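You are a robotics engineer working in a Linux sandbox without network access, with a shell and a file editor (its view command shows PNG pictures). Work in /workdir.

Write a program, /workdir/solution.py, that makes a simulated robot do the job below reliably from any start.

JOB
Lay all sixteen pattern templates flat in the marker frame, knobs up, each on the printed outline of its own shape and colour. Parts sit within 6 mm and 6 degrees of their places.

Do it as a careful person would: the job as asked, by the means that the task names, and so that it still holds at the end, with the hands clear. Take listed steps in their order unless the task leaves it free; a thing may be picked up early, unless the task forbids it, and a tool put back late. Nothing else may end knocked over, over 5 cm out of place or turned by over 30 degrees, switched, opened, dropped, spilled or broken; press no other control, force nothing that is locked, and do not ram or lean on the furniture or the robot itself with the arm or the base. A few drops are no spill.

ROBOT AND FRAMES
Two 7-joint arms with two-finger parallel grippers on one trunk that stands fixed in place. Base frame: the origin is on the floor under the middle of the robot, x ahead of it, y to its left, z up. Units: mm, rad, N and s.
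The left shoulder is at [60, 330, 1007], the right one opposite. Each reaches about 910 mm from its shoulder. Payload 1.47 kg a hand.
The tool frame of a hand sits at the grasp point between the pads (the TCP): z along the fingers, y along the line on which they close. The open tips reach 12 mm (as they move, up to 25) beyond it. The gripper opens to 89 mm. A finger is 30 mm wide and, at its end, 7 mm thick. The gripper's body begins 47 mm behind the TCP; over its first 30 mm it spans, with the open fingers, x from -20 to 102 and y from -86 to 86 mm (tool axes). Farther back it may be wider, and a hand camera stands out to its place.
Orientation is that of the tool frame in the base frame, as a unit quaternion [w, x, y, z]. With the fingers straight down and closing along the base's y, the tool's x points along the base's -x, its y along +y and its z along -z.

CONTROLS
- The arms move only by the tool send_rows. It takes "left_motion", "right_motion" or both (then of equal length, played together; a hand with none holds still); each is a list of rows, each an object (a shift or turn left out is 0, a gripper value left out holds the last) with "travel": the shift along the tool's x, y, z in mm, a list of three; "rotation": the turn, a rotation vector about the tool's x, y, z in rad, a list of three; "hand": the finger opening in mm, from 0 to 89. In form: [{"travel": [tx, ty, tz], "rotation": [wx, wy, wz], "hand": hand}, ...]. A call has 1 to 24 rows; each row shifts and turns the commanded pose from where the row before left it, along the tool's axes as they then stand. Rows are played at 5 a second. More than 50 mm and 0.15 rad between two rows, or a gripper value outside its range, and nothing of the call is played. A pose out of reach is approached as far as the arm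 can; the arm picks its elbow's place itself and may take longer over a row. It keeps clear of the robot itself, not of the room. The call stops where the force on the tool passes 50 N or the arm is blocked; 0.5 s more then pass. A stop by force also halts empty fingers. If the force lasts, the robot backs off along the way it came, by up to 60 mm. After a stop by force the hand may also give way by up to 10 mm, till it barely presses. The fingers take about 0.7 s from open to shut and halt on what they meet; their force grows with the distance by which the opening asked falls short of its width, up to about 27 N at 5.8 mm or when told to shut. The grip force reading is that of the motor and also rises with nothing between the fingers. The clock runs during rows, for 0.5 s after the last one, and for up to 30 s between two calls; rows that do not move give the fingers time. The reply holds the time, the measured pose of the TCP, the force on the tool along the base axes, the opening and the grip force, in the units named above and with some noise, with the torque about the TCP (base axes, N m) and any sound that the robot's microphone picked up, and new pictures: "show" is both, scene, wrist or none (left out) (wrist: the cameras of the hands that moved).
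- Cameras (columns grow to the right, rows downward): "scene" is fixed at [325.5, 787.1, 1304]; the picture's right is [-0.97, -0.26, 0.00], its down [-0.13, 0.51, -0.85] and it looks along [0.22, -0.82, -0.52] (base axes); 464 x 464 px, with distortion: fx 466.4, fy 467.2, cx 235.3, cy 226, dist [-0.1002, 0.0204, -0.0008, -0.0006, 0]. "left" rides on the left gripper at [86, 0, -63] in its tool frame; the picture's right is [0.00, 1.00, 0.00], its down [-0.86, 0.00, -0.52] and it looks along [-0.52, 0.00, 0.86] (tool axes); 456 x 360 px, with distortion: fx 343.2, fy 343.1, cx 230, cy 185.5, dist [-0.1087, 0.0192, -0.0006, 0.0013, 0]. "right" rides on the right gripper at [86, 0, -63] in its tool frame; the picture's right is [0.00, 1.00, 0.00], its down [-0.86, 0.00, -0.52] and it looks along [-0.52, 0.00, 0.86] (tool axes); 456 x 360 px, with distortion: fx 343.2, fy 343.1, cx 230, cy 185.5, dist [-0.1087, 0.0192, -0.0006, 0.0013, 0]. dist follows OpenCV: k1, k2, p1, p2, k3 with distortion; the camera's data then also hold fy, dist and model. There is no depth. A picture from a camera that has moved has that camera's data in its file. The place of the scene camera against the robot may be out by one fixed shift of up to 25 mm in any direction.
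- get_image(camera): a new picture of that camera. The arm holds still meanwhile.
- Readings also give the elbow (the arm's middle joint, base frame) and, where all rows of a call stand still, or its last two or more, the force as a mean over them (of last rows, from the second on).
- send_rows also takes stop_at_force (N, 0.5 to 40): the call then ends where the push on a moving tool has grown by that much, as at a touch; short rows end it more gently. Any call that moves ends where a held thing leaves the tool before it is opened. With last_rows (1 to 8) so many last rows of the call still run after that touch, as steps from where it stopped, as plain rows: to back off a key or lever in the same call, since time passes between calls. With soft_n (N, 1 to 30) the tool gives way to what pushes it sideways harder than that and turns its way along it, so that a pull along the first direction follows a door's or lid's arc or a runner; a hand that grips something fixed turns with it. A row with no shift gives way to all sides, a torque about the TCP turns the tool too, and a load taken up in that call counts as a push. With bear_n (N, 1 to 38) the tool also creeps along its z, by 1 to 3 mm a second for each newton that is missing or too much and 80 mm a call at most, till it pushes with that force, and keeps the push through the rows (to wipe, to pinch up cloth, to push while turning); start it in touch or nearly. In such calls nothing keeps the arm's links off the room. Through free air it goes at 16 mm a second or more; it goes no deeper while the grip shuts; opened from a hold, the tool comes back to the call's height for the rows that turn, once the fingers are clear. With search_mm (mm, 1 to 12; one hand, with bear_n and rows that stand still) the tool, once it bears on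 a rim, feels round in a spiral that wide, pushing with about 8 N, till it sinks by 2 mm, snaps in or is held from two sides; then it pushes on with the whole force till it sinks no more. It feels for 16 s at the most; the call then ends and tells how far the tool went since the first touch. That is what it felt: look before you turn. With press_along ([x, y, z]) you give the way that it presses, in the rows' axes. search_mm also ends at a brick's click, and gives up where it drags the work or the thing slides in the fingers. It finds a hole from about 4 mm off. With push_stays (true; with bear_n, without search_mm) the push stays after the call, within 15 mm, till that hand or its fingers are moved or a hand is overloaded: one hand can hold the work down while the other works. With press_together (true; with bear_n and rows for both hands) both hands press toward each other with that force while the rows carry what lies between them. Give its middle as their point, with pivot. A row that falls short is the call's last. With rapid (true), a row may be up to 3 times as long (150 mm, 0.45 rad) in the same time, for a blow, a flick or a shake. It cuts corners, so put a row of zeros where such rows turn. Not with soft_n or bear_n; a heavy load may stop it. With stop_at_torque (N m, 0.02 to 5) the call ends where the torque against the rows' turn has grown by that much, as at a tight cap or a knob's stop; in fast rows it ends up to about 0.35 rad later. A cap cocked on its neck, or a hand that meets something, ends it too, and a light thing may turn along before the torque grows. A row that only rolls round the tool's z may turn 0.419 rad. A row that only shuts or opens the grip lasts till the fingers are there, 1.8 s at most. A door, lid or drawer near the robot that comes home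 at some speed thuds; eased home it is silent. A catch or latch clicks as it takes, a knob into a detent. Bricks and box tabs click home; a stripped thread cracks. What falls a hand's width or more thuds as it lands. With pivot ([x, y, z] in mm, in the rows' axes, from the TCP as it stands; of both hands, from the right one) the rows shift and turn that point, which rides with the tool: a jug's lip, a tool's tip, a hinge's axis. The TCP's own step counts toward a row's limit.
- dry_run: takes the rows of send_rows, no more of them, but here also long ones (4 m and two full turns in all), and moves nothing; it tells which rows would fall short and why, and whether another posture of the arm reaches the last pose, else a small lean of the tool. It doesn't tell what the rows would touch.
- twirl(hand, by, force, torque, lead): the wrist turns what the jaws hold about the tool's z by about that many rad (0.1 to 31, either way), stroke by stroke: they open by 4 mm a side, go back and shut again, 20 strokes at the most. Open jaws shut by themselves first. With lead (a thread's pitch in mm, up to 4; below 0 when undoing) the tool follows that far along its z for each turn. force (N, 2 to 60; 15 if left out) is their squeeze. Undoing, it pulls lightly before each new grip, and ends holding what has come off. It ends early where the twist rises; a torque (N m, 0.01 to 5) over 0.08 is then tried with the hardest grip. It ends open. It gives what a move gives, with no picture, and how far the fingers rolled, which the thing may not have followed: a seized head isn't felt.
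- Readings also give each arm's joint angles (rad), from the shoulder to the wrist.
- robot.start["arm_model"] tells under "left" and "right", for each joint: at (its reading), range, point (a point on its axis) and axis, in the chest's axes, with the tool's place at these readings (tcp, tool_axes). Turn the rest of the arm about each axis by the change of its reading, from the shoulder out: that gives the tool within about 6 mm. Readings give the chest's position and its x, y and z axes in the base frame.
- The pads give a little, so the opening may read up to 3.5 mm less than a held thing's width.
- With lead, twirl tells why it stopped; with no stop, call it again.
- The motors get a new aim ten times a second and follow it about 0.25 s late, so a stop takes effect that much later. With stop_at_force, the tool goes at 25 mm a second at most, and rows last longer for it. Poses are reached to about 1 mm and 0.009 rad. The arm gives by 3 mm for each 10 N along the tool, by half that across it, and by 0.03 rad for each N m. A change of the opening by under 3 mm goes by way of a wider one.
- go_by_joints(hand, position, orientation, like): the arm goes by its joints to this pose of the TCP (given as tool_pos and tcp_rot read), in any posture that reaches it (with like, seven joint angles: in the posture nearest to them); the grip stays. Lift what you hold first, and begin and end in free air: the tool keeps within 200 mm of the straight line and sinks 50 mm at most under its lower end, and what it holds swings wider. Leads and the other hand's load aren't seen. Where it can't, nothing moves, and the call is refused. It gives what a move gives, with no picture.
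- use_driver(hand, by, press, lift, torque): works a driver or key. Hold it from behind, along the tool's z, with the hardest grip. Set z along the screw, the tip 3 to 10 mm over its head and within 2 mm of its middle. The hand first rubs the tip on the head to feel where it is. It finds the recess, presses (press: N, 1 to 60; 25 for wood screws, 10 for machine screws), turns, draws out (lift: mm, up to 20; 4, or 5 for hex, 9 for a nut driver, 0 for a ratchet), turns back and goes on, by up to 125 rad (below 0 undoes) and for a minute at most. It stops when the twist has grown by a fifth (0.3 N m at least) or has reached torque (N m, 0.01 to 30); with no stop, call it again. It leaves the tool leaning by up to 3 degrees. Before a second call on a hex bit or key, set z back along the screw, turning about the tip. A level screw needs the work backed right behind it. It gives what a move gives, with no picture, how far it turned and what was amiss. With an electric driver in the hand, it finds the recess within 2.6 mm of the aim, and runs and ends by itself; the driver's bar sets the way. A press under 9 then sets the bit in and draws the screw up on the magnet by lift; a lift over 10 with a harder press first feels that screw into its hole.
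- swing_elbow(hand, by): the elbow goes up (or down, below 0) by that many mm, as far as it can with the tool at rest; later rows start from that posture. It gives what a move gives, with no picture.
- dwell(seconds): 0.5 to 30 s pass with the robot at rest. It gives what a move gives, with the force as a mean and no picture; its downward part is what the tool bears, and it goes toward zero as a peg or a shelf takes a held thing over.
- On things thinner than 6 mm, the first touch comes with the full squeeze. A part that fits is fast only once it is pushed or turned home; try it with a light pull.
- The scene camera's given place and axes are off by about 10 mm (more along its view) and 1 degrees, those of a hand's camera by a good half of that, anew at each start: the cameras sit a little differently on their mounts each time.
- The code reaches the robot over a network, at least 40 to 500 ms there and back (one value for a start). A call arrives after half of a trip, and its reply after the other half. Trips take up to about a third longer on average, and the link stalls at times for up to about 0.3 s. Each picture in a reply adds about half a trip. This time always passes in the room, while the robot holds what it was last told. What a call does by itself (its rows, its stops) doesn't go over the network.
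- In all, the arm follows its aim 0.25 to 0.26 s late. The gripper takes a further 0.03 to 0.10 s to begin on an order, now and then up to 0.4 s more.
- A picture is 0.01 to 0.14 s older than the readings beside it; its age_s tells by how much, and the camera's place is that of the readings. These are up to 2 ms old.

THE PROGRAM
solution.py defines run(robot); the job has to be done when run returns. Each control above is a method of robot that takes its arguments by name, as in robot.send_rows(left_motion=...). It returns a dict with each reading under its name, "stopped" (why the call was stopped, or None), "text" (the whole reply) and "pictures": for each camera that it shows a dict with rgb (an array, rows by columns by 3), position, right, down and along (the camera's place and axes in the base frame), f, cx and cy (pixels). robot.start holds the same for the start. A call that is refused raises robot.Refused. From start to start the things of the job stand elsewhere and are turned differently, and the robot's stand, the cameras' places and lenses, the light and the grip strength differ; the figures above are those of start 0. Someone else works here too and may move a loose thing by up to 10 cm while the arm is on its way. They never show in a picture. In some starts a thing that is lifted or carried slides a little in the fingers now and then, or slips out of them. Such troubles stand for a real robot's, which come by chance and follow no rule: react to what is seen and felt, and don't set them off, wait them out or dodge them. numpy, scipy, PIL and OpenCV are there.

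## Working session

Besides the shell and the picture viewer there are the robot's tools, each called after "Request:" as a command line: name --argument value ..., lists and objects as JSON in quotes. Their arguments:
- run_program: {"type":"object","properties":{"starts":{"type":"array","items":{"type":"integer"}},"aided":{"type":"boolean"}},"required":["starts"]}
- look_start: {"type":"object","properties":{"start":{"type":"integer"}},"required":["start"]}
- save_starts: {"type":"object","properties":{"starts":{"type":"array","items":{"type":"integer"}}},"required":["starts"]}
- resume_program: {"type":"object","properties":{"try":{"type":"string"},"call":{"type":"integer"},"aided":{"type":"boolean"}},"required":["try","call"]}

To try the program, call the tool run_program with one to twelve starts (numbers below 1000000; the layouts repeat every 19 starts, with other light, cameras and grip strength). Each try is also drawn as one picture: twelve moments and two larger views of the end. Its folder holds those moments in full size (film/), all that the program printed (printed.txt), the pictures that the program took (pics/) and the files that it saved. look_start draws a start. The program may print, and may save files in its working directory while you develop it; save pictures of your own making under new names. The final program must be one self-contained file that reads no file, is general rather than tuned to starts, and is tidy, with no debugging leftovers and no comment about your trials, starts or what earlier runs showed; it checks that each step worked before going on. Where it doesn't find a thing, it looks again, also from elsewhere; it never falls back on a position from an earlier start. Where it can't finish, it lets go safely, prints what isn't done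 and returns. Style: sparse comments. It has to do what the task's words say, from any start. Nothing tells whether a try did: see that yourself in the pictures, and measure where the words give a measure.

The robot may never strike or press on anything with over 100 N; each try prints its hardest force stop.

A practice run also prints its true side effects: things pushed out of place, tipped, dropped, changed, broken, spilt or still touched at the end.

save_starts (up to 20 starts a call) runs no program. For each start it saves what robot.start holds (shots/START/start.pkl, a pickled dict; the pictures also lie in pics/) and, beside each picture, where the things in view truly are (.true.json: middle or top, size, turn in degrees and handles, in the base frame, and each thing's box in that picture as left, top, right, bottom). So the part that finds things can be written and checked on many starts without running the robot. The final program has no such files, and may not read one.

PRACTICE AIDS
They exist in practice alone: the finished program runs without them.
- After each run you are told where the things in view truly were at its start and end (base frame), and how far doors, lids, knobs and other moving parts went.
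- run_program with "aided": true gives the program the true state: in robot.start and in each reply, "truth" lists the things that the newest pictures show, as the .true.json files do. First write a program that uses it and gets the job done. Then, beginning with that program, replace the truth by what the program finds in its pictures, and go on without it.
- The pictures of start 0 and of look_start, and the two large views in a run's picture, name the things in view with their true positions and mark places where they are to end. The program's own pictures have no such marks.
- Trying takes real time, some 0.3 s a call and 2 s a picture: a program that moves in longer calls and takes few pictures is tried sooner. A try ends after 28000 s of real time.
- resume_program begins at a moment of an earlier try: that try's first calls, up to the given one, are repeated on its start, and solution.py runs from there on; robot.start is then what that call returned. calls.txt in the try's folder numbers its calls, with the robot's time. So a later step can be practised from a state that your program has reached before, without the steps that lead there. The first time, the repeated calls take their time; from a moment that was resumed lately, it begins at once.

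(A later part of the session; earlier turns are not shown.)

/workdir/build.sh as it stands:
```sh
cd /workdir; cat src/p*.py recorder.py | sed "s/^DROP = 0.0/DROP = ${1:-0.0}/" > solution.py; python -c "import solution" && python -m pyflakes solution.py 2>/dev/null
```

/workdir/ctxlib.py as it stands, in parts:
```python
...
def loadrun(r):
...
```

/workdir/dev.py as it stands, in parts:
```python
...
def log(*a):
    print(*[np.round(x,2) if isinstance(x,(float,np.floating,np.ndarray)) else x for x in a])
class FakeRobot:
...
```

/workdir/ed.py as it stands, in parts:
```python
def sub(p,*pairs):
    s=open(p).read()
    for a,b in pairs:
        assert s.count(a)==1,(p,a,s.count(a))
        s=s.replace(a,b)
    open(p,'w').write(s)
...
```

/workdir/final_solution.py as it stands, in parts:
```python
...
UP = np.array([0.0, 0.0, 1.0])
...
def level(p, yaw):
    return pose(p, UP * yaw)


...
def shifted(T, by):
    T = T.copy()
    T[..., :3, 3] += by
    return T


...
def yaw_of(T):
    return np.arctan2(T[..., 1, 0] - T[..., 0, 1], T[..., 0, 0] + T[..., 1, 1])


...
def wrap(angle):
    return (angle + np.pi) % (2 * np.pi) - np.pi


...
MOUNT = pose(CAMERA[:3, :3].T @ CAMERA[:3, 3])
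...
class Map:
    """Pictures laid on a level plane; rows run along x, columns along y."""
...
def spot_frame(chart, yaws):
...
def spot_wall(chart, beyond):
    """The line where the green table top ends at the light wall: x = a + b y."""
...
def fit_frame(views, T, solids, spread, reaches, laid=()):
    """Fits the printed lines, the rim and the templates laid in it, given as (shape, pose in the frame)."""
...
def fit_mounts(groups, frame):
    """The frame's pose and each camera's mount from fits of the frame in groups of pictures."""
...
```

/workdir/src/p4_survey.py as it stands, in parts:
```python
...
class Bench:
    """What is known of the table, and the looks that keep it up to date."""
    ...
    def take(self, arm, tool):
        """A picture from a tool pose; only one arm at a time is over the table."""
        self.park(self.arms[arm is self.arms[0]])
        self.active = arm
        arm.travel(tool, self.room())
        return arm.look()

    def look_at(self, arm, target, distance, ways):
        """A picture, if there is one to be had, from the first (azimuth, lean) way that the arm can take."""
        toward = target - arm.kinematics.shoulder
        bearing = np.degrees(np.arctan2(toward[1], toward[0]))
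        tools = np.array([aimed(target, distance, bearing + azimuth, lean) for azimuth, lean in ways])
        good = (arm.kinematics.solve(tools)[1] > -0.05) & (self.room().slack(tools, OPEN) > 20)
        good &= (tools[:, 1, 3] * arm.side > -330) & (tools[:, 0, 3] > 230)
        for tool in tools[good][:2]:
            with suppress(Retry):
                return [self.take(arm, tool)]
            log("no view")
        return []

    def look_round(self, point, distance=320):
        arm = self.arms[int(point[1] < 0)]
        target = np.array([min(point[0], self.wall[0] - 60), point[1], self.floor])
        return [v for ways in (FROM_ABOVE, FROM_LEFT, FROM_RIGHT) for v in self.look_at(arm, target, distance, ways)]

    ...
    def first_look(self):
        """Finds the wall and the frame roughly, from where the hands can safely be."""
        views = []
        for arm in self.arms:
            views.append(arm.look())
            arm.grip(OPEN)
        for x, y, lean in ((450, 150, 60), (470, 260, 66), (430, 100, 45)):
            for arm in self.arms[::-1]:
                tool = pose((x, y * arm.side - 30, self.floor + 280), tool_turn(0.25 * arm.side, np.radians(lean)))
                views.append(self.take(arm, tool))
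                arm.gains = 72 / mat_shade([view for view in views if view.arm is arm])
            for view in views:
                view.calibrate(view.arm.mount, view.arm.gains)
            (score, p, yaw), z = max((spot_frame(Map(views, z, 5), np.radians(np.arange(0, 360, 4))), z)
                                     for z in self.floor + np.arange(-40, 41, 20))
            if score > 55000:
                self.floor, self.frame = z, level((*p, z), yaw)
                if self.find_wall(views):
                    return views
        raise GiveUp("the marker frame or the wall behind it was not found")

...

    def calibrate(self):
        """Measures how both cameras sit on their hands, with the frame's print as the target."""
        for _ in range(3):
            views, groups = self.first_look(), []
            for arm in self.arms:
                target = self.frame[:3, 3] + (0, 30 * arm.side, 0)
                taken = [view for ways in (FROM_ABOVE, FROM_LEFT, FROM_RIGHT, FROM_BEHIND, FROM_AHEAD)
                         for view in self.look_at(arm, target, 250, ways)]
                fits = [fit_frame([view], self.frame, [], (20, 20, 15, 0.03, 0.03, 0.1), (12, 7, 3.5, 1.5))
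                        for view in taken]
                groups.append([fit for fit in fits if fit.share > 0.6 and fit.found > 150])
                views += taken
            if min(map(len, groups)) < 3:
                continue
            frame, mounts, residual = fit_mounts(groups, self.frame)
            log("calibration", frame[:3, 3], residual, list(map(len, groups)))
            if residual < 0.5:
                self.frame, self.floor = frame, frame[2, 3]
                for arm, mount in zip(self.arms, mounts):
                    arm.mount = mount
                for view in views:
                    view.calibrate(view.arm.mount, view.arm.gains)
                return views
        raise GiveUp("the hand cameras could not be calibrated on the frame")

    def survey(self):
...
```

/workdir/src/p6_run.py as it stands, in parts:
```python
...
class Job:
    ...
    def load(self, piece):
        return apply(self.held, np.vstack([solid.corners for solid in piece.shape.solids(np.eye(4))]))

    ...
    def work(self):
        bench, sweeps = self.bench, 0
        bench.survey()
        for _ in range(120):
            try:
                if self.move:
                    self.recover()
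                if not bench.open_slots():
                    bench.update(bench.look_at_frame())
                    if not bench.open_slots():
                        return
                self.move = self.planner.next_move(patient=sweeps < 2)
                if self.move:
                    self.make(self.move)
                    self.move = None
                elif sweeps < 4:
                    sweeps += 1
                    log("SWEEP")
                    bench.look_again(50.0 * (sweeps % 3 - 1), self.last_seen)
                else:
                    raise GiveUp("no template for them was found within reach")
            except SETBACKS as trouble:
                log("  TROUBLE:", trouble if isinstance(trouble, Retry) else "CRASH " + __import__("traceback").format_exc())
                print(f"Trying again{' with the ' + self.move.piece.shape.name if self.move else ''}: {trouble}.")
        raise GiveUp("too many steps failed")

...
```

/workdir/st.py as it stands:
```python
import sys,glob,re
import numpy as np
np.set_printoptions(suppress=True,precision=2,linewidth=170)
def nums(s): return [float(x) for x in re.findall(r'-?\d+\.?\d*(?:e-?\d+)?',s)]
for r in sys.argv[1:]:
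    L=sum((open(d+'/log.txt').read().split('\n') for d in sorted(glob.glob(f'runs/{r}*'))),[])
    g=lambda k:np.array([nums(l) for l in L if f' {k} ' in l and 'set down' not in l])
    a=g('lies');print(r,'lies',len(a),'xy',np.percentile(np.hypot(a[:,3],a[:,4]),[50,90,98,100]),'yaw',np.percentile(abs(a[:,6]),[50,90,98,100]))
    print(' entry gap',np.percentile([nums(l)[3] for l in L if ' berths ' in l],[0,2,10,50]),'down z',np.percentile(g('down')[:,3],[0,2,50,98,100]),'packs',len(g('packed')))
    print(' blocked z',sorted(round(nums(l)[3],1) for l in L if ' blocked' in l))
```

Request:
run_program --starts '[26,27,28,29,30,31,32,33]'

```text
start 26: the program ran to its end; ended at 987 s after 505 calls; force stops 0; side effects: none; picture: runs/019_start26/film.png
truly, at the start (base frame, mm): marker frame middle [664.0, 12.0, 758.0], turned 7.0 degrees; orange back template middle [766.0, 386.0, 763.0], turned -162.0 degrees; orange front template middle [742.0, -215.0, 763.0], turned 106.0 degrees; orange zip facing template middle [503.0, -411.0, 763.0], turned -152.0 degrees; orange band template middle [474.0, 291.0, 763.0], turned -28.0 degrees; teal zip facing template middle [489.0, 451.0, 763.0], turned -169.0 degrees; teal back template middle [640.0, -352.0, 763.0], turned -84.0 degrees; teal front template middle [756.0, 261.0, 763.0], turned -91.0 degrees; teal flap template middle [659.0, -220.0, 763.0], turned -91.0 degrees; teal band template middle [656.0, 206.0, 763.0], turned -171.0 degrees; orange gusset template middle [604.0, 301.0, 763.0], turned -91.0 degrees; orange gusset template middle [581.0, -215.0, 763.0], turned -1.0 degrees; orange flap template middle [652.0, -456.0, 751.0], turned -164.0 degrees; teal gusset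 template middle [457.0, -295.0, 763.0], turned 140.0 degrees; teal gusset template middle [650.0, 400.0, 763.0], turned 169.0 degrees; orange tab template middle [610.0, 485.0, 751.0], turned 145.0 degrees
truly, at the end (base frame, mm): marker frame middle [664.0, 12.0, 758.0], turned 7.0 degrees; orange back template middle [561.0, 61.0, 771.0], turned 7.0 degrees; orange front template middle [570.0, -15.0, 771.0], turned -172.0 degrees; orange zip facing template middle [577.0, -61.0, 771.0], turned 7.0 degrees; orange band template middle [580.0, -90.0, 771.0], turned -173.0 degrees; teal zip facing template middle [656.0, 105.0, 771.0], turned 7.0 degrees; teal back template middle [664.0, 57.0, 771.0], turned -173.0 degrees; teal front template middle [672.0, -4.0, 771.0], turned 7.0 degrees; teal flap template middle [676.0, -49.0, 771.0], turned 7.0 degrees; teal band template middle [679.0, -80.0, 771.0], turned 7.0 degrees; orange gusset template middle [776.0, 88.0, 771.0], turned -173.0 degrees; orange gusset template middle [737.0, 83.0, 771.0], turned 7.0 degrees; orange flap template middle [765.0, 16.0, 771.0], turned 7.0 degrees; teal gusset template middle [768.0, -44.0, 771.0], turned -173.0 degrees; teal gusset template middle [743.0, -47.0, 771.0], turned 7.0 degrees; orange tab template middle [807.0, -58.0, 771.0], turned -173.0 degrees
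Trying again with the orange back: stopped in row 10 (left hand): the held thing left the tool; the commanded pose is now the measured one.
Trying again with the orange gusset: stopped in row 5 (left hand): the held thing left the tool; the commanded pose is now the measured one.
All sixteen templates lie flat on their outlines.
505 calls real 999 s

start 27: the program ran to its end; ended at 899 s after 496 calls; force stops 0; side effects: none; picture: runs/019_start27/film.png
truly, at the start (base frame, mm): marker frame middle [678.0, -73.0, 758.0], turned -91.0 degrees; orange back template middle [798.0, 259.0, 763.0], turned -85.0 degrees; orange front template middle [844.0, -276.0, 763.0], turned 91.0 degrees; orange zip facing template middle [740.0, -456.0, 763.0], turned 140.0 degrees; orange band template middle [610.0, 134.0, 763.0], turned -1.0 degrees; teal zip facing template middle [543.0, 223.0, 763.0], turned 115.0 degrees; teal back template middle [656.0, -561.0, 751.0], turned -83.0 degrees; teal front template middle [841.0, 149.0, 763.0], turned -2.0 degrees; teal flap template middle [724.0, -312.0, 763.0], turned -91.0 degrees; teal band template middle [726.0, 123.0, 763.0], turned 8.0 degrees; orange gusset template middle [652.0, 217.0, 763.0], turned 138.0 degrees; orange gusset template middle [650.0, -331.0, 763.0], turned -9.0 degrees; orange flap template middle [549.0, -559.0, 757.0], turned 88.0 degrees; teal gusset template middle [863.0, -407.0, 759.0], turned -23.0 degrees; teal gusset template middle [685.0, 405.0, 751.0], turned 60.0 degrees; orange tab template middle [564.0, 400.0, 751.0], turned -107.0 degrees
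truly, at the end (base frame, mm): marker frame middle [678.0, -72.0, 758.0], turned -91.0 degrees; orange back template middle [741.0, 22.0, 771.0], turned -91.0 degrees; orange front template middle [665.0, 24.0, 771.0], turned 89.0 degrees; orange zip facing template middle [618.0, 25.0, 771.0], turned 89.0 degrees; orange band template middle [589.0, 26.0, 771.0], turned 89.0 degrees; teal zip facing template middle [770.0, -80.0, 771.0], turned 89.0 degrees; teal back template middle [722.0, -79.0, 771.0], turned 89.0 degrees; teal front template middle [661.0, -76.0, 771.0], turned -92.0 degrees; teal flap template middle [615.0, -77.0, 771.0], turned -91.0 degrees; teal band template middle [585.0, -74.0, 771.0], turned 89.0 degrees; orange gusset template middle [737.0, -155.0, 771.0], turned -91.0 degrees; orange gusset template middle [736.0, -195.0, 771.0], turned 89.0 degrees; orange flap template middle [668.0, -174.0, 771.0], turned -91.0 degrees; teal gusset template middle [607.0, -143.0, 771.0], turned -91.0 degrees; teal gusset template middle [607.0, -168.0, 771.0], turned 89.0 degrees; orange tab template middle [624.0, -204.0, 771.0], turned -91.0 degrees
Trying again with the orange back: the fingers missed the template.
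All sixteen templates lie flat on their outlines.
496 calls real 935 s

start 28: the program ran to its end; ended at 837 s after 453 calls; force stops 0; side effects: none; picture: runs/019_start28/film.png
truly, at the start (base frame, mm): marker frame middle [499.0, 18.0, 758.0], turned -89.0 degrees; orange back template middle [652.0, 479.0, 761.0], turned 153.0 degrees; orange front template middle [647.0, -393.0, 763.0], turned -80.0 degrees; orange zip facing template middle [480.0, -345.0, 763.0], turned -9.0 degrees; orange band template middle [727.0, 188.0, 751.0], turned 89.0 degrees; teal zip facing template middle [341.0, 263.0, 763.0], turned 103.0 degrees; teal back template middle [412.0, -476.0, 757.0], turned 67.0 degrees; teal front template middle [636.0, 265.0, 763.0], turned -89.0 degrees; teal flap template middle [670.0, -69.0, 763.0], turned 81.0 degrees; teal band template middle [367.0, 406.0, 763.0], turned -66.0 degrees; orange gusset template middle [466.0, 284.0, 763.0], turned -76.0 degrees; orange gusset template middle [662.0, -229.0, 763.0], turned -32.0 degrees; orange flap template middle [544.0, -473.0, 757.0], turned 67.0 degrees; teal gusset template middle [368.0, -226.0, 763.0], turned 18.0 degrees; teal gusset template middle [544.0, 452.0, 763.0], turned 14.0 degrees; orange tab template middle [557.0, 324.0, 763.0], turned -99.0 degrees
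truly, at the end (base frame, mm): marker frame middle [499.0, 18.0, 758.0], turned -89.0 degrees; orange back template middle [559.0, 115.0, 771.0], turned -89.0 degrees; orange front template middle [483.0, 114.0, 771.0], turned 91.0 degrees; orange zip facing template middle [436.0, 113.0, 771.0], turned 91.0 degrees; orange band template middle [407.0, 113.0, 771.0], turned 91.0 degrees; teal zip facing template middle [592.0, 15.0, 771.0], turned 91.0 degrees; teal back template middle [544.0, 14.0, 771.0], turned 91.0 degrees; teal front template middle [482.0, 13.0, 771.0], turned -89.0 degrees; teal flap template middle [437.0, 13.0, 771.0], turned -89.0 degrees; teal band template middle [406.0, 13.0, 771.0], turned -89.0 degrees; orange gusset template middle [562.0, -102.0, 771.0], turned 91.0 degrees; orange gusset template middle [562.0, -63.0, 771.0], turned -89.0 degrees; orange flap template middle [492.0, -83.0, 771.0], turned -89.0 degrees; teal gusset template middle [432.0, -80.0, 771.0], turned 91.0 degrees; teal gusset template middle [432.0, -54.0, 771.0], turned -89.0 degrees; orange tab template middle [451.0, -115.0, 771.0], turned -89.0 degrees
Trying again with the orange front: stopped in row 11 (right hand): the held thing left the tool; the commanded pose is now the measured one.
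Trying again with the teal gusset: the fingers missed the template.
All sixteen templates lie flat on their outlines.
453 calls real 844 s

start 29: the program ran to its end; ended at 950 s after 470 calls; force stops 0; side effects: none; picture: runs/019_start29/film.png
truly, at the start (base frame, mm): marker frame middle [553.0, -25.0, 758.0], turned -89.0 degrees; orange back template middle [689.0, 388.0, 763.0], turned -97.0 degrees; orange front template middle [722.0, -302.0, 763.0], turned 160.0 degrees; orange zip facing template middle [441.0, -375.0, 763.0], turned 173.0 degrees; orange band template middle [541.0, 411.0, 763.0], turned -173.0 degrees; teal zip facing template middle [424.0, 387.0, 763.0], turned -55.0 degrees; teal back template middle [702.0, -426.0, 763.0], turned 27.0 degrees; teal front template middle [740.0, 98.0, 762.0], turned 33.0 degrees; teal flap template middle [729.0, -140.0, 763.0], turned 87.0 degrees; teal band template middle [623.0, 218.0, 763.0], turned -89.0 degrees; orange gusset template middle [513.0, 233.0, 763.0], turned -52.0 degrees; orange gusset template middle [489.0, -261.0, 763.0], turned 95.0 degrees; orange flap template middle [561.0, -489.0, 751.0], turned 180.0 degrees; teal gusset template middle [605.0, -367.0, 763.0], turned 10.0 degrees; teal gusset template middle [701.0, 241.0, 763.0], turned 60.0 degrees; orange tab template middle [393.0, 252.0, 763.0], turned 161.0 degrees
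truly, at the end (base frame, mm): marker frame middle [553.0, -25.0, 758.0], turned -89.0 degrees; orange back template middle [612.0, 72.0, 771.0], turned -89.0 degrees; orange front template middle [536.0, 70.0, 771.0], turned 91.0 degrees; orange zip facing template middle [490.0, 70.0, 771.0], turned 91.0 degrees; orange band template middle [461.0, 69.0, 771.0], turned 91.0 degrees; teal zip facing template middle [646.0, -29.0, 771.0], turned -89.0 degrees; teal back template middle [598.0, -29.0, 771.0], turned 90.0 degrees; teal front template middle [536.0, -31.0, 771.0], turned -89.0 degrees; teal flap template middle [491.0, -31.0, 771.0], turned -89.0 degrees; teal band template middle [460.0, -31.0, 771.0], turned 91.0 degrees; orange gusset template middle [616.0, -145.0, 771.0], turned 91.0 degrees; orange gusset template middle [615.0, -106.0, 771.0], turned -89.0 degrees; orange flap template middle [548.0, -126.0, 771.0], turned -89.0 degrees; teal gusset template middle [486.0, -123.0, 771.0], turned 91.0 degrees; teal gusset template middle [486.0, -97.0, 771.0], turned -89.0 degrees; orange tab template middle [468.0, -159.0, 771.0], turned 91.0 degrees
Trying again with the orange gusset: the fingers missed the template.
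Trying again with the orange flap: stopped in row 1 (right hand): the held thing left the tool; the commanded pose is now the measured one.
Trying again with the teal back: stopped in row 10 (right hand): the held thing left the tool; the commanded pose is now the measured one.
All sixteen templates lie flat on their outlines.
470 calls real 962 s

start 30: the program ran to its end; ended at 831 s after 479 calls; force stops 0; side effects: none; picture: runs/019_start30/film.png
truly, at the start (base frame, mm): marker frame middle [506.0, -12.0, 758.0], turned -91.0 degrees; orange back template middle [614.0, 388.0, 763.0], turned 87.0 degrees; orange front template middle [654.0, -260.0, 763.0], turned 40.0 degrees; orange zip facing template middle [364.0, -262.0, 763.0], turned 4.0 degrees; orange band template middle [384.0, 226.0, 763.0], turned -30.0 degrees; teal zip facing template middle [397.0, 360.0, 763.0], turned -91.0 degrees; teal back template middle [649.0, -425.0, 763.0], turned -149.0 degrees; teal front template middle [630.0, 261.0, 763.0], turned -68.0 degrees; teal flap template middle [554.0, -251.0, 763.0], turned -91.0 degrees; teal band template middle [711.0, 13.0, 758.0], turned -51.0 degrees; orange gusset template middle [498.0, 270.0, 763.0], turned -91.0 degrees; orange gusset template middle [476.0, -247.0, 763.0], turned -1.0 degrees; orange flap template middle [510.0, -438.0, 763.0], turned -111.0 degrees; teal gusset template middle [349.0, -346.0, 763.0], turned 58.0 degrees; teal gusset template middle [519.0, 390.0, 763.0], turned -177.0 degrees; orange tab template middle [437.0, 455.0, 756.0], turned 146.0 degrees
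truly, at the end (base frame, mm): marker frame middle [506.0, -12.0, 758.0], turned -91.0 degrees; orange back template middle [569.0, 83.0, 771.0], turned -91.0 degrees; orange front template middle [493.0, 84.0, 771.0], turned 89.0 degrees; orange zip facing template middle [446.0, 85.0, 771.0], turned -91.0 degrees; orange band template middle [417.0, 86.0, 771.0], turned -91.0 degrees; teal zip facing template middle [599.0, -19.0, 771.0], turned 89.0 degrees; teal back template middle [551.0, -19.0, 771.0], turned 89.0 degrees; teal front template middle [488.0, -17.0, 771.0], turned -91.0 degrees; teal flap template middle [444.0, -15.0, 771.0], turned -91.0 degrees; teal band template middle [413.0, -14.0, 771.0], turned -91.0 degrees; orange gusset template middle [565.0, -134.0, 771.0], turned 89.0 degrees; orange gusset template middle [565.0, -95.0, 771.0], turned -91.0 degrees; orange flap template middle [497.0, -113.0, 771.0], turned -91.0 degrees; teal gusset template middle [436.0, -82.0, 771.0], turned -91.0 degrees; teal gusset template middle [436.0, -107.0, 771.0], turned 89.0 degrees; orange tab template middle [453.0, -144.0, 771.0], turned -91.0 degrees
Trying again with the orange tab: the template does not lie on its outline.
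All sixteen templates lie flat on their outlines.
479 calls real 884 s

start 31: the program ran to its end; ended at 764 s after 433 calls; force stops 0; side effects: none; picture: runs/019_start31/film.png
truly, at the start (base frame, mm): marker frame middle [504.0, -9.0, 758.0], turned -91.0 degrees; orange back template middle [626.0, 354.0, 763.0], turned -1.0 degrees; orange front template middle [675.0, -280.0, 763.0], turned -162.0 degrees; orange zip facing template middle [434.0, -505.0, 751.0], turned -111.0 degrees; orange band template middle [417.0, 233.0, 763.0], turned -86.0 degrees; teal zip facing template middle [383.0, 409.0, 763.0], turned -93.0 degrees; teal back template middle [669.0, -387.0, 763.0], turned 158.0 degrees; teal front template middle [647.0, 234.0, 763.0], turned -91.0 degrees; teal flap template middle [553.0, -248.0, 763.0], turned -91.0 degrees; teal band template middle [674.0, -18.0, 763.0], turned 128.0 degrees; orange gusset template middle [495.0, 273.0, 763.0], turned -91.0 degrees; orange gusset template middle [475.0, -244.0, 763.0], turned -1.0 degrees; orange flap template middle [397.0, -251.0, 763.0], turned 91.0 degrees; teal gusset template middle [391.0, -399.0, 763.0], turned 65.0 degrees; teal gusset template middle [466.0, 437.0, 762.0], turned -65.0 degrees; orange tab template middle [595.0, 454.0, 756.0], turned 133.0 degrees
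truly, at the end (base frame, mm): marker frame middle [504.0, -9.0, 758.0], turned -91.0 degrees; orange back template middle [566.0, 86.0, 771.0], turned -91.0 degrees; orange front template middle [490.0, 87.0, 771.0], turned 89.0 degrees; orange zip facing template middle [443.0, 88.0, 771.0], turned -91.0 degrees; orange band template middle [414.0, 88.0, 771.0], turned -91.0 degrees; teal zip facing template middle [597.0, -15.0, 771.0], turned 89.0 degrees; teal back template middle [548.0, -15.0, 771.0], turned 89.0 degrees; teal front template middle [487.0, -14.0, 771.0], turned -91.0 degrees; teal flap template middle [442.0, -13.0, 771.0], turned -91.0 degrees; teal band template middle [411.0, -13.0, 771.0], turned 89.0 degrees; orange gusset template middle [563.0, -92.0, 771.0], turned -91.0 degrees; orange gusset template middle [563.0, -131.0, 771.0], turned 89.0 degrees; orange flap template middle [495.0, -110.0, 771.0], turned -90.0 degrees; teal gusset template middle [434.0, -80.0, 771.0], turned -91.0 degrees; teal gusset template middle [434.0, -105.0, 771.0], turned 89.0 degrees; orange tab template middle [451.0, -141.0, 771.0], turned -91.0 degrees
Trying again with the teal gusset: stopped in row 24 (left hand): the held thing left the tool; the commanded pose is now the measured one.
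All sixteen templates lie flat on their outlines.
433 calls real 765 s

start 32: the program ran to its end; ended at 773 s after 435 calls; force stops 0; side effects: none; picture: runs/019_start32/film.png
truly, at the start (base frame, mm): marker frame middle [501.0, -9.0, 758.0], turned -90.0 degrees; orange back template middle [670.0, 275.0, 763.0], turned 91.0 degrees; orange front template middle [497.0, -371.0, 763.0], turned -169.0 degrees; orange zip facing template middle [369.0, -340.0, 763.0], turned -87.0 degrees; orange band template middle [382.0, 195.0, 763.0], turned 179.0 degrees; teal zip facing template middle [386.0, 283.0, 763.0], turned -160.0 degrees; teal back template middle [619.0, -446.0, 763.0], turned -169.0 degrees; teal front template middle [681.0, 15.0, 763.0], turned 49.0 degrees; teal flap template middle [715.0, -348.0, 751.0], turned -86.0 degrees; teal band template middle [462.0, 429.0, 763.0], turned -115.0 degrees; orange gusset template middle [489.0, 273.0, 763.0], turned -90.0 degrees; orange gusset template middle [473.0, -244.0, 763.0], turned 0.0 degrees; orange flap template middle [413.0, -491.0, 757.0], turned -81.0 degrees; teal gusset template middle [493.0, -489.0, 751.0], turned -174.0 degrees; teal gusset template middle [637.0, 394.0, 763.0], turned -111.0 degrees; orange tab template middle [332.0, 417.0, 759.0], turned 159.0 degrees
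truly, at the end (base frame, mm): marker frame middle [501.0, -9.0, 758.0], turned -90.0 degrees; orange back template middle [562.0, 87.0, 771.0], turned -90.0 degrees; orange front template middle [486.0, 87.0, 771.0], turned 90.0 degrees; orange zip facing template middle [439.0, 87.0, 771.0], turned -90.0 degrees; orange band template middle [410.0, 88.0, 771.0], turned -90.0 degrees; teal zip facing template middle [594.0, -14.0, 771.0], turned -90.0 degrees; teal back template middle [546.0, -15.0, 771.0], turned 90.0 degrees; teal front template middle [484.0, -14.0, 771.0], turned -91.0 degrees; teal flap template middle [439.0, -13.0, 771.0], turned -90.0 degrees; teal band template middle [408.0, -14.0, 771.0], turned -90.0 degrees; orange gusset template middle [561.0, -130.0, 771.0], turned 90.0 degrees; orange gusset template middle [561.0, -91.0, 771.0], turned -90.0 degrees; orange flap template middle [493.0, -109.0, 771.0], turned -90.0 degrees; teal gusset template middle [432.0, -80.0, 771.0], turned -90.0 degrees; teal gusset template middle [432.0, -106.0, 771.0], turned 90.0 degrees; orange tab template middle [450.0, -142.0, 771.0], turned -90.0 degrees
All sixteen templates lie flat on their outlines.
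435 calls real 748 s

start 33: the program ran to its end; ended at 849 s after 485 calls; force stops 0; side effects: none; picture: runs/019_start33/film.png
truly, at the start (base frame, mm): marker frame middle [603.0, 1.0, 758.0], turned -91.0 degrees; orange back template middle [760.0, 373.0, 763.0], turned 90.0 degrees; orange front template middle [734.0, -245.0, 763.0], turned -91.0 degrees; orange zip facing template middle [614.0, -464.0, 751.0], turned 9.0 degrees; orange band template middle [532.0, 207.0, 763.0], turned -1.0 degrees; teal zip facing template middle [488.0, 298.0, 763.0], turned -96.0 degrees; teal back template middle [759.0, -378.0, 763.0], turned 29.0 degrees; teal front template middle [794.0, 246.0, 762.0], turned 94.0 degrees; teal flap template middle [652.0, -237.0, 763.0], turned -91.0 degrees; teal band template middle [575.0, 460.0, 758.0], turned 161.0 degrees; orange gusset template middle [593.0, 283.0, 763.0], turned -91.0 degrees; orange gusset template middle [575.0, -253.0, 763.0], turned 160.0 degrees; orange flap template middle [633.0, -369.0, 763.0], turned -91.0 degrees; teal gusset template middle [525.0, -366.0, 763.0], turned -144.0 degrees; teal gusset template middle [617.0, 379.0, 763.0], turned -1.0 degrees; orange tab template middle [688.0, 270.0, 763.0], turned -111.0 degrees
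truly, at the end (base frame, mm): marker frame middle [603.0, 1.0, 758.0], turned -91.0 degrees; orange back template middle [665.0, 97.0, 771.0], turned -91.0 degrees; orange front template middle [589.0, 97.0, 771.0], turned 89.0 degrees; orange zip facing template middle [542.0, 98.0, 771.0], turned -91.0 degrees; orange band template middle [513.0, 98.0, 771.0], turned -91.0 degrees; teal zip facing template middle [696.0, -4.0, 771.0], turned -91.0 degrees; teal back template middle [648.0, -4.0, 771.0], turned 89.0 degrees; teal front template middle [585.0, -4.0, 771.0], turned -90.0 degrees; teal flap template middle [541.0, -4.0, 771.0], turned -91.0 degrees; teal band template middle [510.0, -3.0, 771.0], turned 89.0 degrees; orange gusset template middle [663.0, -81.0, 771.0], turned -91.0 degrees; orange gusset template middle [663.0, -120.0, 771.0], turned 89.0 degrees; orange flap template middle [595.0, -100.0, 771.0], turned -91.0 degrees; teal gusset template middle [534.0, -95.0, 771.0], turned 89.0 degrees; teal gusset template middle [534.0, -69.0, 771.0], turned -91.0 degrees; orange tab template middle [514.0, -131.0, 771.0], turned 89.0 degrees
Trying again with the orange tab: the fingers missed the template.
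All sixteen templates lie flat on their outlines.
485 calls real 877 s
```

```bash
cd /workdir; ls runs/019_start30 | head -20; python lg.py 019 | cut -c1-125; python st.py 019 018
```

```text
calls.txt
ctx.pkl
film
film.png
log.pkl
log.txt
pics
pix0.pkl
pix1.pkl
printed.txt
solution.py
== runs/019_start26 ['real 999 s cpu 43']
31 calibration [663.65  12.1  759.87] 0.25 [5, 5]
found 16
68 orange back left slot 0 lean 20.0 cost 0.0
     78 STOPPED stopped in row 10 (left hand): the held thing left the tool; the commanded pose is now the measured one
     78 TROUBLE: stopped in row 10 (left hand): the held thing left the tool; the commanded pose is now the measured one
     88 found orange back [734.9 352.39 751.87] -3.11 0.0 0.41
208 orange gusset left slot 5 lean 20.0 cost 0.0
     218 STOPPED stopped in row 5 (left hand): the held thing left the tool; the commanded pose is now the measured one
     218 TROUBLE: stopped in row 5 (left hand): the held thing left the tool; the commanded pose is now the measured one
     227 found orange gusset [ 574.87 -219.62 751.87] -0.9 0.0 0.63
250 orange tab left slot 6 lean 40.0 cost 1.78
     263 grip 4 16 0
     263 slip 12 16 [-0.15 -0.02 -2.47] [ 0.01 -0.11 1.53]
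     269 down [-0.32 0.17 1.56] [ 0.16 -0.09 0.01] [-0.1 -0.2 0.7]
273 orange tab left slot 7 lean 40.0 cost 0.99
     285 hold 14 19 [0.29 0.13 0.04] [ 0.01 -0.11 -2.05]
     290 grip 10 18 0
     290 slip 12 18 [0.16 0.07 1.67] [-0.03 -1.74 -0.04]
371 teal zip facing left slot 11 lean 10.0 cost 0.3
     394 lies 53 56 [-1.71 0.06 -0. ] -0.04
466 teal front left slot 15 lean 10.0 cost 0.3
     504 laid teal gusset [ 1.55 -0.88 0.21] 2.35 192 192
     504 unknown [628.76 86.33 795.87] orange inf None 1
     504 unknown [628.76 86.33 795.87] teal 5.67 teal flap 1
     504 unknown [514.25 11.46 759.87] orange 13.64 orange tab 0
== runs/019_start27 ['real 935 s cpu 50']
31 calibration [677.65 -72.67 760.24] 0.21 [3, 5]
found 16
68 orange back left slot 0 lean 20.0 cost 0.0
     75 TROUBLE: the fingers missed the template
     84 found orange back [766.29 303.74 752.24] 96.23 0.0 0.56
84 orange back left slot 0 lean 20.0 cost 0.27
     87 place 417 453 0.7 [-0.03 0.1 -0.44] 0.46
153 orange front right slot 3 lean 40.0 cost 0.7
     173 lies 46 81 [-0.13 -0.46 -0. ] 0.04
193 orange gusset right slot [ 646.61 -101.33  760.24] lean 30.0 cost 3.2
     206 set down [-0.07 0.45 0.19]
236 orange tab right slot 6 lean 30.0 cost 0.35
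     247 grip 11 19 0
     247 slip 14 20 [ 0.05 -0.03 -1.36] [ 0.01 -0.03 2.27]
303 teal gusset right slot [ 631.51 -100.62  760.24] lean 72.0 cost 11.07
     316 set down [ 0.29 0.21 -0.48]
456 teal front left slot 15 lean 40.0 cost 1.05
     470 grip 13 20 0
     470 slip 14 19 [-0.52 -0.02 -0.7 ] [ 0.03 -0.98 0.11]
     495 unknown [597.41 86.56 796.24] orange 14.27 orange front 2
     495 unknown [ 752.47 -118.79 772.24] orange inf None 1
     495 unknown [ 752.47 -118.79 772.24] teal 12.93 teal zip facing 2
     495 unknown [ 754.42 -120.18 772.24] teal 12.06 teal gusset 2
     495 unknown [692.7 -20.68 778.24] orange 12.26 orange zip facing 2
     495 unknown [691.91 -20.47 778.24] teal 15.15 teal gusset 1
== runs/019_start28 ['real 844 s cpu 40']
31 calibration [499.22  18.32 760.39] 0.18 [3, 3]
found 16
90 orange band left slot 1 lean 50.0 cost 3.65
134 orange front right slot 3 lean 10.0 cost 0.0
     145 STOPPED stopped in row 11 (right hand): the held thing left the tool; the commanded pose is now the measured one
     145 TROUBLE: stopped in row 11 (right hand): the held thing left the tool; the commanded pose is now the measured one
     153 unknown [ 387.37 -203.7 772.39] teal inf None 1
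     153 found orange front [ 546.94 -118.08 763.67] -3.69 6.17 0.63
215 orange tab right slot 6 lean 10.0 cost 0.06
     228 grip 13 21 0
     228 slip 19 21 [-0.55 0.17 1.33] [-0.02 -1.95 -1.73]
261 teal gusset left slot 8 lean 10.0 cost 0.0
     268 TROUBLE: the fingers missed the template
     277 found teal gusset [500.36 408.36 752.38] 10.6 0.0 0.55
419 teal front left slot 15 lean 10.0 cost 0.3
     431 grip 1 30 4
     431 slip 26 31 [ 1.01 -0.03 0.05] [ 0. 0.03 -5.18]
     452 unknown [513.57 69.52 778.39] orange 12.11 orange tab 2
== runs/019_start29 ['real 962 s cpu 44']
31 calibration [553.38 -24.98 760.04] 0.23 [5, 5]
found 16
111 orange zip facing right slot 2 lean 20.0 cost 0.3
     124 grip 40 62 0
     124 slip 62 66 [-0.13 0.06 -0.04] [ 0.04 1.28 -1.94]
132 orange front right slot 3 lean 10.0 cost 0.0
     145 grip 4 76 2
     145 slip 78 80 [-0.02 0.13 -5.26] [0.24 0.06 0.01]
174 orange gusset right slot 5 lean 10.0 cost 0.0
     181 TROUBLE: the fingers missed the template
     190 found orange gusset [ 459. -316.45 752.04] 90.7 0.0 0.44
291 orange flap right slot 10 lean 20.0 cost 0.3
     302 STOPPED stopped in row 1 (right hand): the held thing left the tool; the commanded pose is now the measured one
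     302 TROUBLE: stopped in row 1 (right hand): the held thing left the tool; the commanded pose is now the measured one
     310 found orange flap [ 557.31 -489.71 740.04] -1.27 0.0 1.0
390 teal back right slot 14 lean 10.0 cost 0.0
     401 STOPPED stopped in row 10 (right hand): the held thing left the tool; the commanded pose is now the measured one
     401 TROUBLE: stopped in row 10 (right hand): the held thing left the tool; the commanded pose is now the measured one
     409 found teal back [ 677.01 -348.62 752.04] -140.23 0.0 0.6
430 teal front left slot 15 lean 50.0 cost 2.6
     469 unknown [567.96 27.7 778.04] orange 12.15 orange band 2
== runs/019_start30 ['real 884 s cpu 43']
31 calibration [506.14 -11.84 759.97] 0.25 [5, 5]
found 16
68 orange back left slot 0 lean 10.0 cost 0.0
     71 place 481 520 0.7 [ 0.49 -0.03 -0.96] 0.08
107 orange zip facing left slot 2 lean 10.0 cost 0.0
     120 grip 0 78 0
     120 slip 79 79 [-0.28 -0.04 -3.17] [-0.02 0.14 0.11]
213 orange tab left slot 7 lean 10.0 cost 0.3
     236 lies 51 51 [ 0.88 -0.39 -0. ] 8.88
     236 TROUBLE: the template does not lie on its outline
     244 found orange tab [ 455.47 -142.93 759.97] 98.25 0.0 0.7
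354 teal band left slot [460.46 -11.09 759.97] lean 60.0 cost 7.09
     361 hold 19 35 [ 0.25 -0.14 0.23] [ 0.02 0.78 -0.11]
     366 set down [-0.45 -0.39 -0.55]
395 teal flap left slot 13 lean 30.0 cost 0.29
     412 blocked [-1.4 0.19 2.56] [ 0.18 -0.37 0.09] [-0.1 0.6 0.6]
422 teal back right slot 14 lean 10.0 cost 0.3
     436 grip 19 62 3
     436 slip 56 58 [-0.09 0.06 -0.42] [ 0.14 1.17 -8.3 ]
446 teal front left slot 15 lean 10.0 cost 0.3
     478 unknown [523.1 44.02 783.97] orange 8.85 orange zip facing 2
     478 unknown [466.54 23.49 771.97] orange inf None 2
== runs/019_start31 ['real 765 s cpu 43']
31 calibration [503.76  -8.94 759.99] 0.24 [5, 5]
found 16
131 orange front right slot 3 lean 20.0 cost 0.0
     153 lies 44 76 [ 0.28 0.02 -0. ] -0.32
235 teal gusset left slot 8 lean 20.0 cost 0.0
     248 STOPPED stopped in row 24 (left hand): the held thing left the tool; the commanded pose is now the measured one
     248 TROUBLE: stopped in row 24 (left hand): the held thing left the tool; the commanded pose is now the measured one
     256 found teal gusset [427.12 239.43 751.99] -11.89 0.0 0.34
400 teal front left slot 15 lean 10.0 cost 0.3
     432 unknown [520.55 42.22 777.99] orange 9.78 orange band 2
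     432 unknown [517.87 132.99 771.99] orange 9.96 orange zip facing 2
== runs/019_start32 ['real 748 s cpu 37']
31 calibration [500.87  -9.1  760.19] 0.28 [5, 5]
found 16
352 teal flap right slot 13 lean 50.0 cost 2.55
398 teal front right slot 15 lean 10.0 cost 0.0
     434 unknown [517.24 46.72 784.19] orange 10.38 orange zip facing 2
     434 unknown [ 473.35 -105.82 790.19] orange 7.61 orange zip facing 2
== runs/019_start33 ['real 877 s cpu 45']
31 calibration [602.92   1.18 760.35] 0.22 [5, 5]
found 16
210 orange tab left slot 6 lean 10.0 cost 0.3
     219 TROUBLE: the fingers missed the template
     228 found orange tab [691.86 331.41 752.35] 68.63 0.0 0.59
250 orange tab right slot 7 lean 50.0 cost 2.32
432 teal front left slot [550.92 222.56 752.35] lean 60.0 cost 8.92
     446 set down [ 0.03 -0.19 -0.11]
449 teal front left slot 15 lean 10.0 cost 0.07
     484 unknown [615.33 143.93 772.35] orange 11.04 orange zip facing 2
019 lies 129 xy [0.32 0.83 1.22 1.71] yaw [0.09 0.35 0.63 8.88]
 entry gap [1.69 1.77 2.12 2.47] down z [-0.86 -0.65  0.01  0.65  1.56] packs 169
 blocked z [2.6]
018 lies 96 xy [0.35 0.71 0.97 1.2 ] yaw [0.12 0.46 0.71 0.82]
 entry gap [1.66 1.73 1.92 2.47] down z [-1.21 -0.54 -0.03  0.9   2.16] packs 127
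 blocked z []
```

```bash
cd /workdir && grep -h "calibration" runs/01*/log.txt | awk '{print $1, $(NF-2), $(NF-1), $NF}' | sort | uniq -c | awk '{printf "%s; ", $0}'; cat > t29.py <<'EOF'
from ctxlib import *
for r in sys.argv[1:]:
    L,C,view=loadrun(r);F=C['frame']
    ns=[i+1 for i,(k,kw,rr) in enumerate(L[:32]) if rr['pictures']]
    V=[view(n) for n in ns]
    for v in V: v.calibrate(MOUNT,v.gains)
    res=[(spot_frame(Map(V[:4], z, 5), np.radians(np.arange(0, 360, 4))), z) for z in 757+np.arange(-40,41,20)]
    (s,p,yaw),z=max(res,key=lambda a:a[0][0]);T=level((*p,z),yaw)
    print(r,'rough',round(s),T[:3,3]-F[:3,3],np.degrees(wrap(yaw-yaw_of(F))).round(1))
    for n,v in list(zip(ns,V))[4:]:
        f=fit_frame([v],T,[],(20,20,15,0.03,0.03,0.1),(12,7,3.5,1.5))
        g=fit_frame([v],F,[],(20,20,15,0.03,0.03,0.1),(12,7,3.5,1.5))
        print('  ',n,v.hand,f.found,f.tried,(f.T-F)[:3,3],'| from truth',g.found,g.tried,(g.T-F)[:3,3])
EOF
echo; python t29.py 019_start27 019_start28
```

```text
      1 29 0.22 [3, 4];       1 29 0.24 [3, 4];       1 31 0.18 [3, 3];       2 31 0.19 [5, 5];       1 31 0.21 [3, 3];       1 31 0.21 [3, 5];       3 31 0.21 [5, 5];       5 31 0.22 [5, 5];       1 31 0.23 [3, 5];       1 31 0.23 [4, 5];       9 31 0.23 [5, 5];       1 31 0.24 [4, 5];       3 31 0.24 [5, 5];       1 31 0.25 [4, 5];       3 31 0.25 [5, 5];       1 31 0.26 [5, 5];       1 31 0.27 [5, 5];       2 31 0.28 [5, 5];       1 35 0.22 [3, 5];       1 35 0.23 [3, 5];       1 61 0.23 [3, 5];       2 61 0.24 [5, 5];       1 61 0.26 [5, 5]; 
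019_start27 rough 89614 [-7.56  2.46 16.76] -0.6
   12 left 694 700 [ 1.31  2.74 -0.64] | from truth 694 700 [ 1.31  2.74 -0.64]
   14 left 640 649 [-1.67  2.15 -0.46] | from truth 640 649 [-1.67  2.15 -0.46]
   16 left 593 604 [ 3.38  0.47 -0.57] | from truth 593 604 [ 3.38  0.47 -0.57]
   18 left 667 682 [-2.   -2.57 -0.06] | from truth 666 682 [-2.   -2.57 -0.06]
   20 left 111 614 [ 1.69  6.3  24.01] | from truth 647 655 [ 1.46  2.89 -0.73]
   23 right 647 654 [ 0.3   0.03 16.04] | from truth 647 654 [ 0.3   0.03 16.04]
   25 right 586 592 [-0.69  3.98 15.52] | from truth 586 592 [-0.69  3.98 15.52]
   27 right 661 670 [ 2.64 -3.83 15.2 ] | from truth 661 670 [ 2.64 -3.83 15.2 ]
   29 right 654 668 [-9.47  1.22 13.12] | from truth 654 668 [-9.47  1.22 13.12]
   31 right 649 655 [ 3.66  0.98 15.48] | from truth 649 655 [ 3.66  0.98 15.48]
019_start28 rough 92692 [  5.87   1.76 -23.39] -2.7
   12 left 558 563 [-1.03 -1.35 -0.03] | from truth 558 563 [-1.03 -1.35 -0.03]
   14 left 58 612 [  2.95  -1.17 -23.36] | from truth 519 527 [ 0.97 -1.   -0.07]
   16 left 594 598 [-1.68  0.72 -0.37] | from truth 594 598 [-1.68  0.72 -0.37]
   18 left 128 633 [ 1.71 18.34 -4.41] | from truth 606 623 [ 1.36  0.63 -0.72]
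   20 left 531 534 [ 1.07  0.81 -0.61] | from truth 530 533 [ 1.07  0.81 -0.61]
   23 right 564 586 [2.95 9.24 1.3 ] | from truth 563 586 [2.95 9.24 1.3 ]
   25 right 215 580 [-7.79  4.26 -5.2 ] | from truth 530 581 [-8.46  4.29 -0.64]
   27 right 577 615 [ 9.66 -1.25 -1.03] | from truth 576 615 [ 9.66 -1.25 -1.03]
   29 right 601 628 [-6.38 -6.19 -3.64] | from truth 601 628 [-6.38 -6.19 -3.64]
   31 right 152 704 [ -5.35   0.48 -13.57] | from truth 618 642 [-6.93 -6.63  1.27]
```

```bash
cd /workdir && cat > /tmp/e.py <<'EOF'
from ed import *
sub('src/p4_survey.py',
 ('''                fits = [fit_frame([view], self.frame, [], (20, 20, 15, 0.03, 0.03, 0.1), (12, 7, 3.5, 1.5))
                        for view in taken]
                groups.append([fit for fit in fits if fit.share > 0.6 and fit.found > 150])
''','''                groups.append([fit for view in taken for fit in self.frame_in(view)])
'''),
 ('''    def calibrate(self):
''','''    def frame_in(self, view):
        """A fit of the frame's print in one picture, if there is one to be had."""
        for up in (0, 18, -18):
            fit = fit_frame([view], shifted(self.frame, UP * up), [], (20, 20, 15, 0.03, 0.03, 0.1), (12, 7, 3.5, 1.5))
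            if fit.share > 0.6 and fit.found > 150:
                self.frame = level(fit.T[:3, 3], yaw_of(fit.T))
                return [fit]
        return []

    def calibrate(self):
'''),
 ('''                views.append(self.take(arm, tool))
                arm.gains''','''                with suppress(Retry):
                    views.append(self.take(arm, tool))
                arm.gains'''))
sub('src/p6_run.py',
 ('''        bench.survey()
        for _ in range(120):
            try:
''','''        for _ in range(120):
            try:
                if bench.board is None:
                    bench.survey()
'''))
EOF
PYTHONPATH=. python /tmp/e.py; cat > t29.py <<'EOF'
from ctxlib import *
for r in sys.argv[1:]:
    L,C,view=loadrun(r);F=C['frame'];st=pickle.load(open(f'runs/{r}/log.pkl','rb'))['start']
    ns=[i+1 for i,(k,kw,rr) in enumerate(L[:31]) if rr['pictures']]
    V=[view(n) for n in ns]
    for v in V: v.calibrate(MOUNT,v.gains)
    res=[(spot_frame(Map(V[:4], z, 5), np.radians(np.arange(0, 360, 4))), z) for z in st['chest position'][2]-250+np.arange(-40,41,20)]
    (s,p,yaw),z=max(res,key=lambda a:a[0][0]);T=level((*p,z),yaw)
    B=Bench(FakeRobot(st));B.frame=T
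    G=[[f for v in V[4:] if v.hand==h for f in B.frame_in(v)] for h in('left','right')]
    Fr,M,res=fit_mounts(G,B.frame)
    print(r,'rough',round(s),T[:3,3]-F[:3,3],np.degrees(wrap(yaw-yaw_of(F))).round(1),'wall',round(spot_wall(Map(V[:4],z-20,1.5),T[0,3]+110)[0]),list(map(len,G)),Fr[:3,3]-F[:3,3],round(res,2))
EOF
R=($(ls runs | grep -E "^01[5-9]")); python t29.py ${R[@]:0:13} > a.txt 2>&1 & python t29.py ${R[@]:13} > b.txt 2>&1; wait; cat a.txt b.txt; grep -l "^61 calib\|^35 calib" runs/*/log.txt
```

```text
015_start19 rough 96058 [ 6.65  0.13 -3.19] -0.8 wall 20 [5, 5] [0.17 0.26 0.  ] 0.25
016_start1 rough 93010 [ 5.7   1.24 -3.29] -0.9 wall 30 [5, 5] [ 0.09 -0.31 -0.  ] 0.22
016_start2 rough 92584 [ 5.53 -1.5  -3.15] -2.2 wall 18 [4, 5] [-0.25 -0.38  0.03] 0.24
016_start3 rough 85802 [-1.14  0.14 -3.42] 0.7 wall 16 [4, 5] [ 0.1   0.21 -0.17] 0.25
016_start4 rough 88623 [-10.09  -2.71  17.17] 1.1 wall 21 [5, 3] [-0.5  -0.25 -0.13] 0.23
017_start10 rough 95473 [ 1.97 -0.03 -3.17] 0.9 wall 24 [5, 5] [ 0.08  0.08 -0.  ] 0.24
017_start5 rough 88214 [10.44 -4.47 -3.14] -0.1 wall 15 [3, 6] [ 0.12 -0.09  0.12] 0.24
017_start6 rough 88173 [-5.07  0.46 16.41] -0.9 wall 22 [5, 5] [ 0.02  0.24 -0.13] 0.24
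017_start7 rough 87972 [ 5.7  -1.52 -2.85] 1.1 wall 17 [5, 3] [-0.76  0.54  0.07] 0.22
017_start8 rough 91741 [ 2.76 -2.43 -2.88] -0.6 wall 24 [5, 5] [ 0.14 -0.15  0.  ] 0.22
017_start9 rough 85324 [ 10.62   6.4  -22.93] -2.7 wall 26 [5, 5] [ 0.   -0.08 -0.47] 0.26
018_start20 rough 93165 [ 6.17  1.6  -3.23] -1.2 wall 24 [5, 5] [ 0.1  -0.05 -0.  ] 0.27
018_start21 rough 89514 [ 0.62 -0.79 -3.25] 1.7 wall 25 [5, 5] [ 0.04  0.31 -0.06] 0.21
018_start22 rough 93417 [ 3.77 -0.05 -2.85] 0.8 wall 29 [5, 5] [-0.15  0.12 -0.  ] 0.19
018_start23 rough 92209 [ 10.53   2.47 -23.16] 1.4 wall 19 [3, 5] [ 0.22  0.02 -0.23] 0.22
018_start24 rough 82955 [ 0.31  5.06 -2.71] -0.1 wall 17 [4, 5] [-0.05 -0.08  0.  ] 0.23
018_start25 rough 96684 [ 0.86 -0.16 -3.19] -0.8 wall 26 [5, 5] [ 0.5  -0.16 -0.  ] 0.22
019_start26 rough 88369 [ 6.39 -2.26 -2.87] -3.1 wall 20 [5, 5] [ 0.04 -0.17 -0.  ] 0.25
019_start27 rough 89575 [-7.56  2.46 16.96] -0.6 wall 22 [5, 5] [ 0.12 -0.22 -0.17] 0.23
019_start28 rough 92601 [  5.87   1.76 -23.59] -2.7 wall 21 [5, 5] [ 0.11  0.01 -0.09] 0.22
019_start29 rough 96952 [ 1.83 -0.07 -2.94] 0.9 wall 24 [5, 5] [ 0.21 -0.05  0.  ] 0.23
019_start30 rough 87232 [-0.95 -3.03 -2.87] -1.0 wall 28 [5, 5] [0.19 0.13 0.  ] 0.25
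019_start31 rough 94483 [ 1.35  4.16 -2.99] -1.2 wall 27 [5, 5] [0.1  0.22 0.  ] 0.24
019_start32 rough 92964 [ 3.94  3.98 -3.29] -1.6 wall 27 [5, 5] [-0.19 -0.12 -0.  ] 0.28
019_start33 rough 89902 [ 2.02  3.61 -3.35] 2.6 wall 25 [5, 5] [-0.06 -0.21 -0.  ] 0.22
runs/012_start4/log.txt
runs/012_start9/log.txt
runs/013_start13/log.txt
runs/016_start4/log.txt
runs/017_start9/log.txt
runs/018_start23/log.txt
```

```bash
cd /workdir && cat > /tmp/e.py <<'EOF'
from ed import *
sub('src/p4_survey.py',
 ('''        for _ in range(3):
            views, groups = self.first_look(), []''','''        for distance, enough in ((250, 3), (280, 3), (230, 2)):
            views, groups = self.first_look(), []'''),
 ('self.look_at(arm, target, 250, ways)]','self.look_at(arm, target, distance, ways)]'),
 ('if min(map(len, groups)) < 3:','if min(map(len, groups)) < enough:'))
EOF
PYTHONPATH=. python /tmp/e.py; python final.py; sh build.sh 2>/dev/null
```

```text
2026 lines; long: []
unused ['run']
undefined []
```

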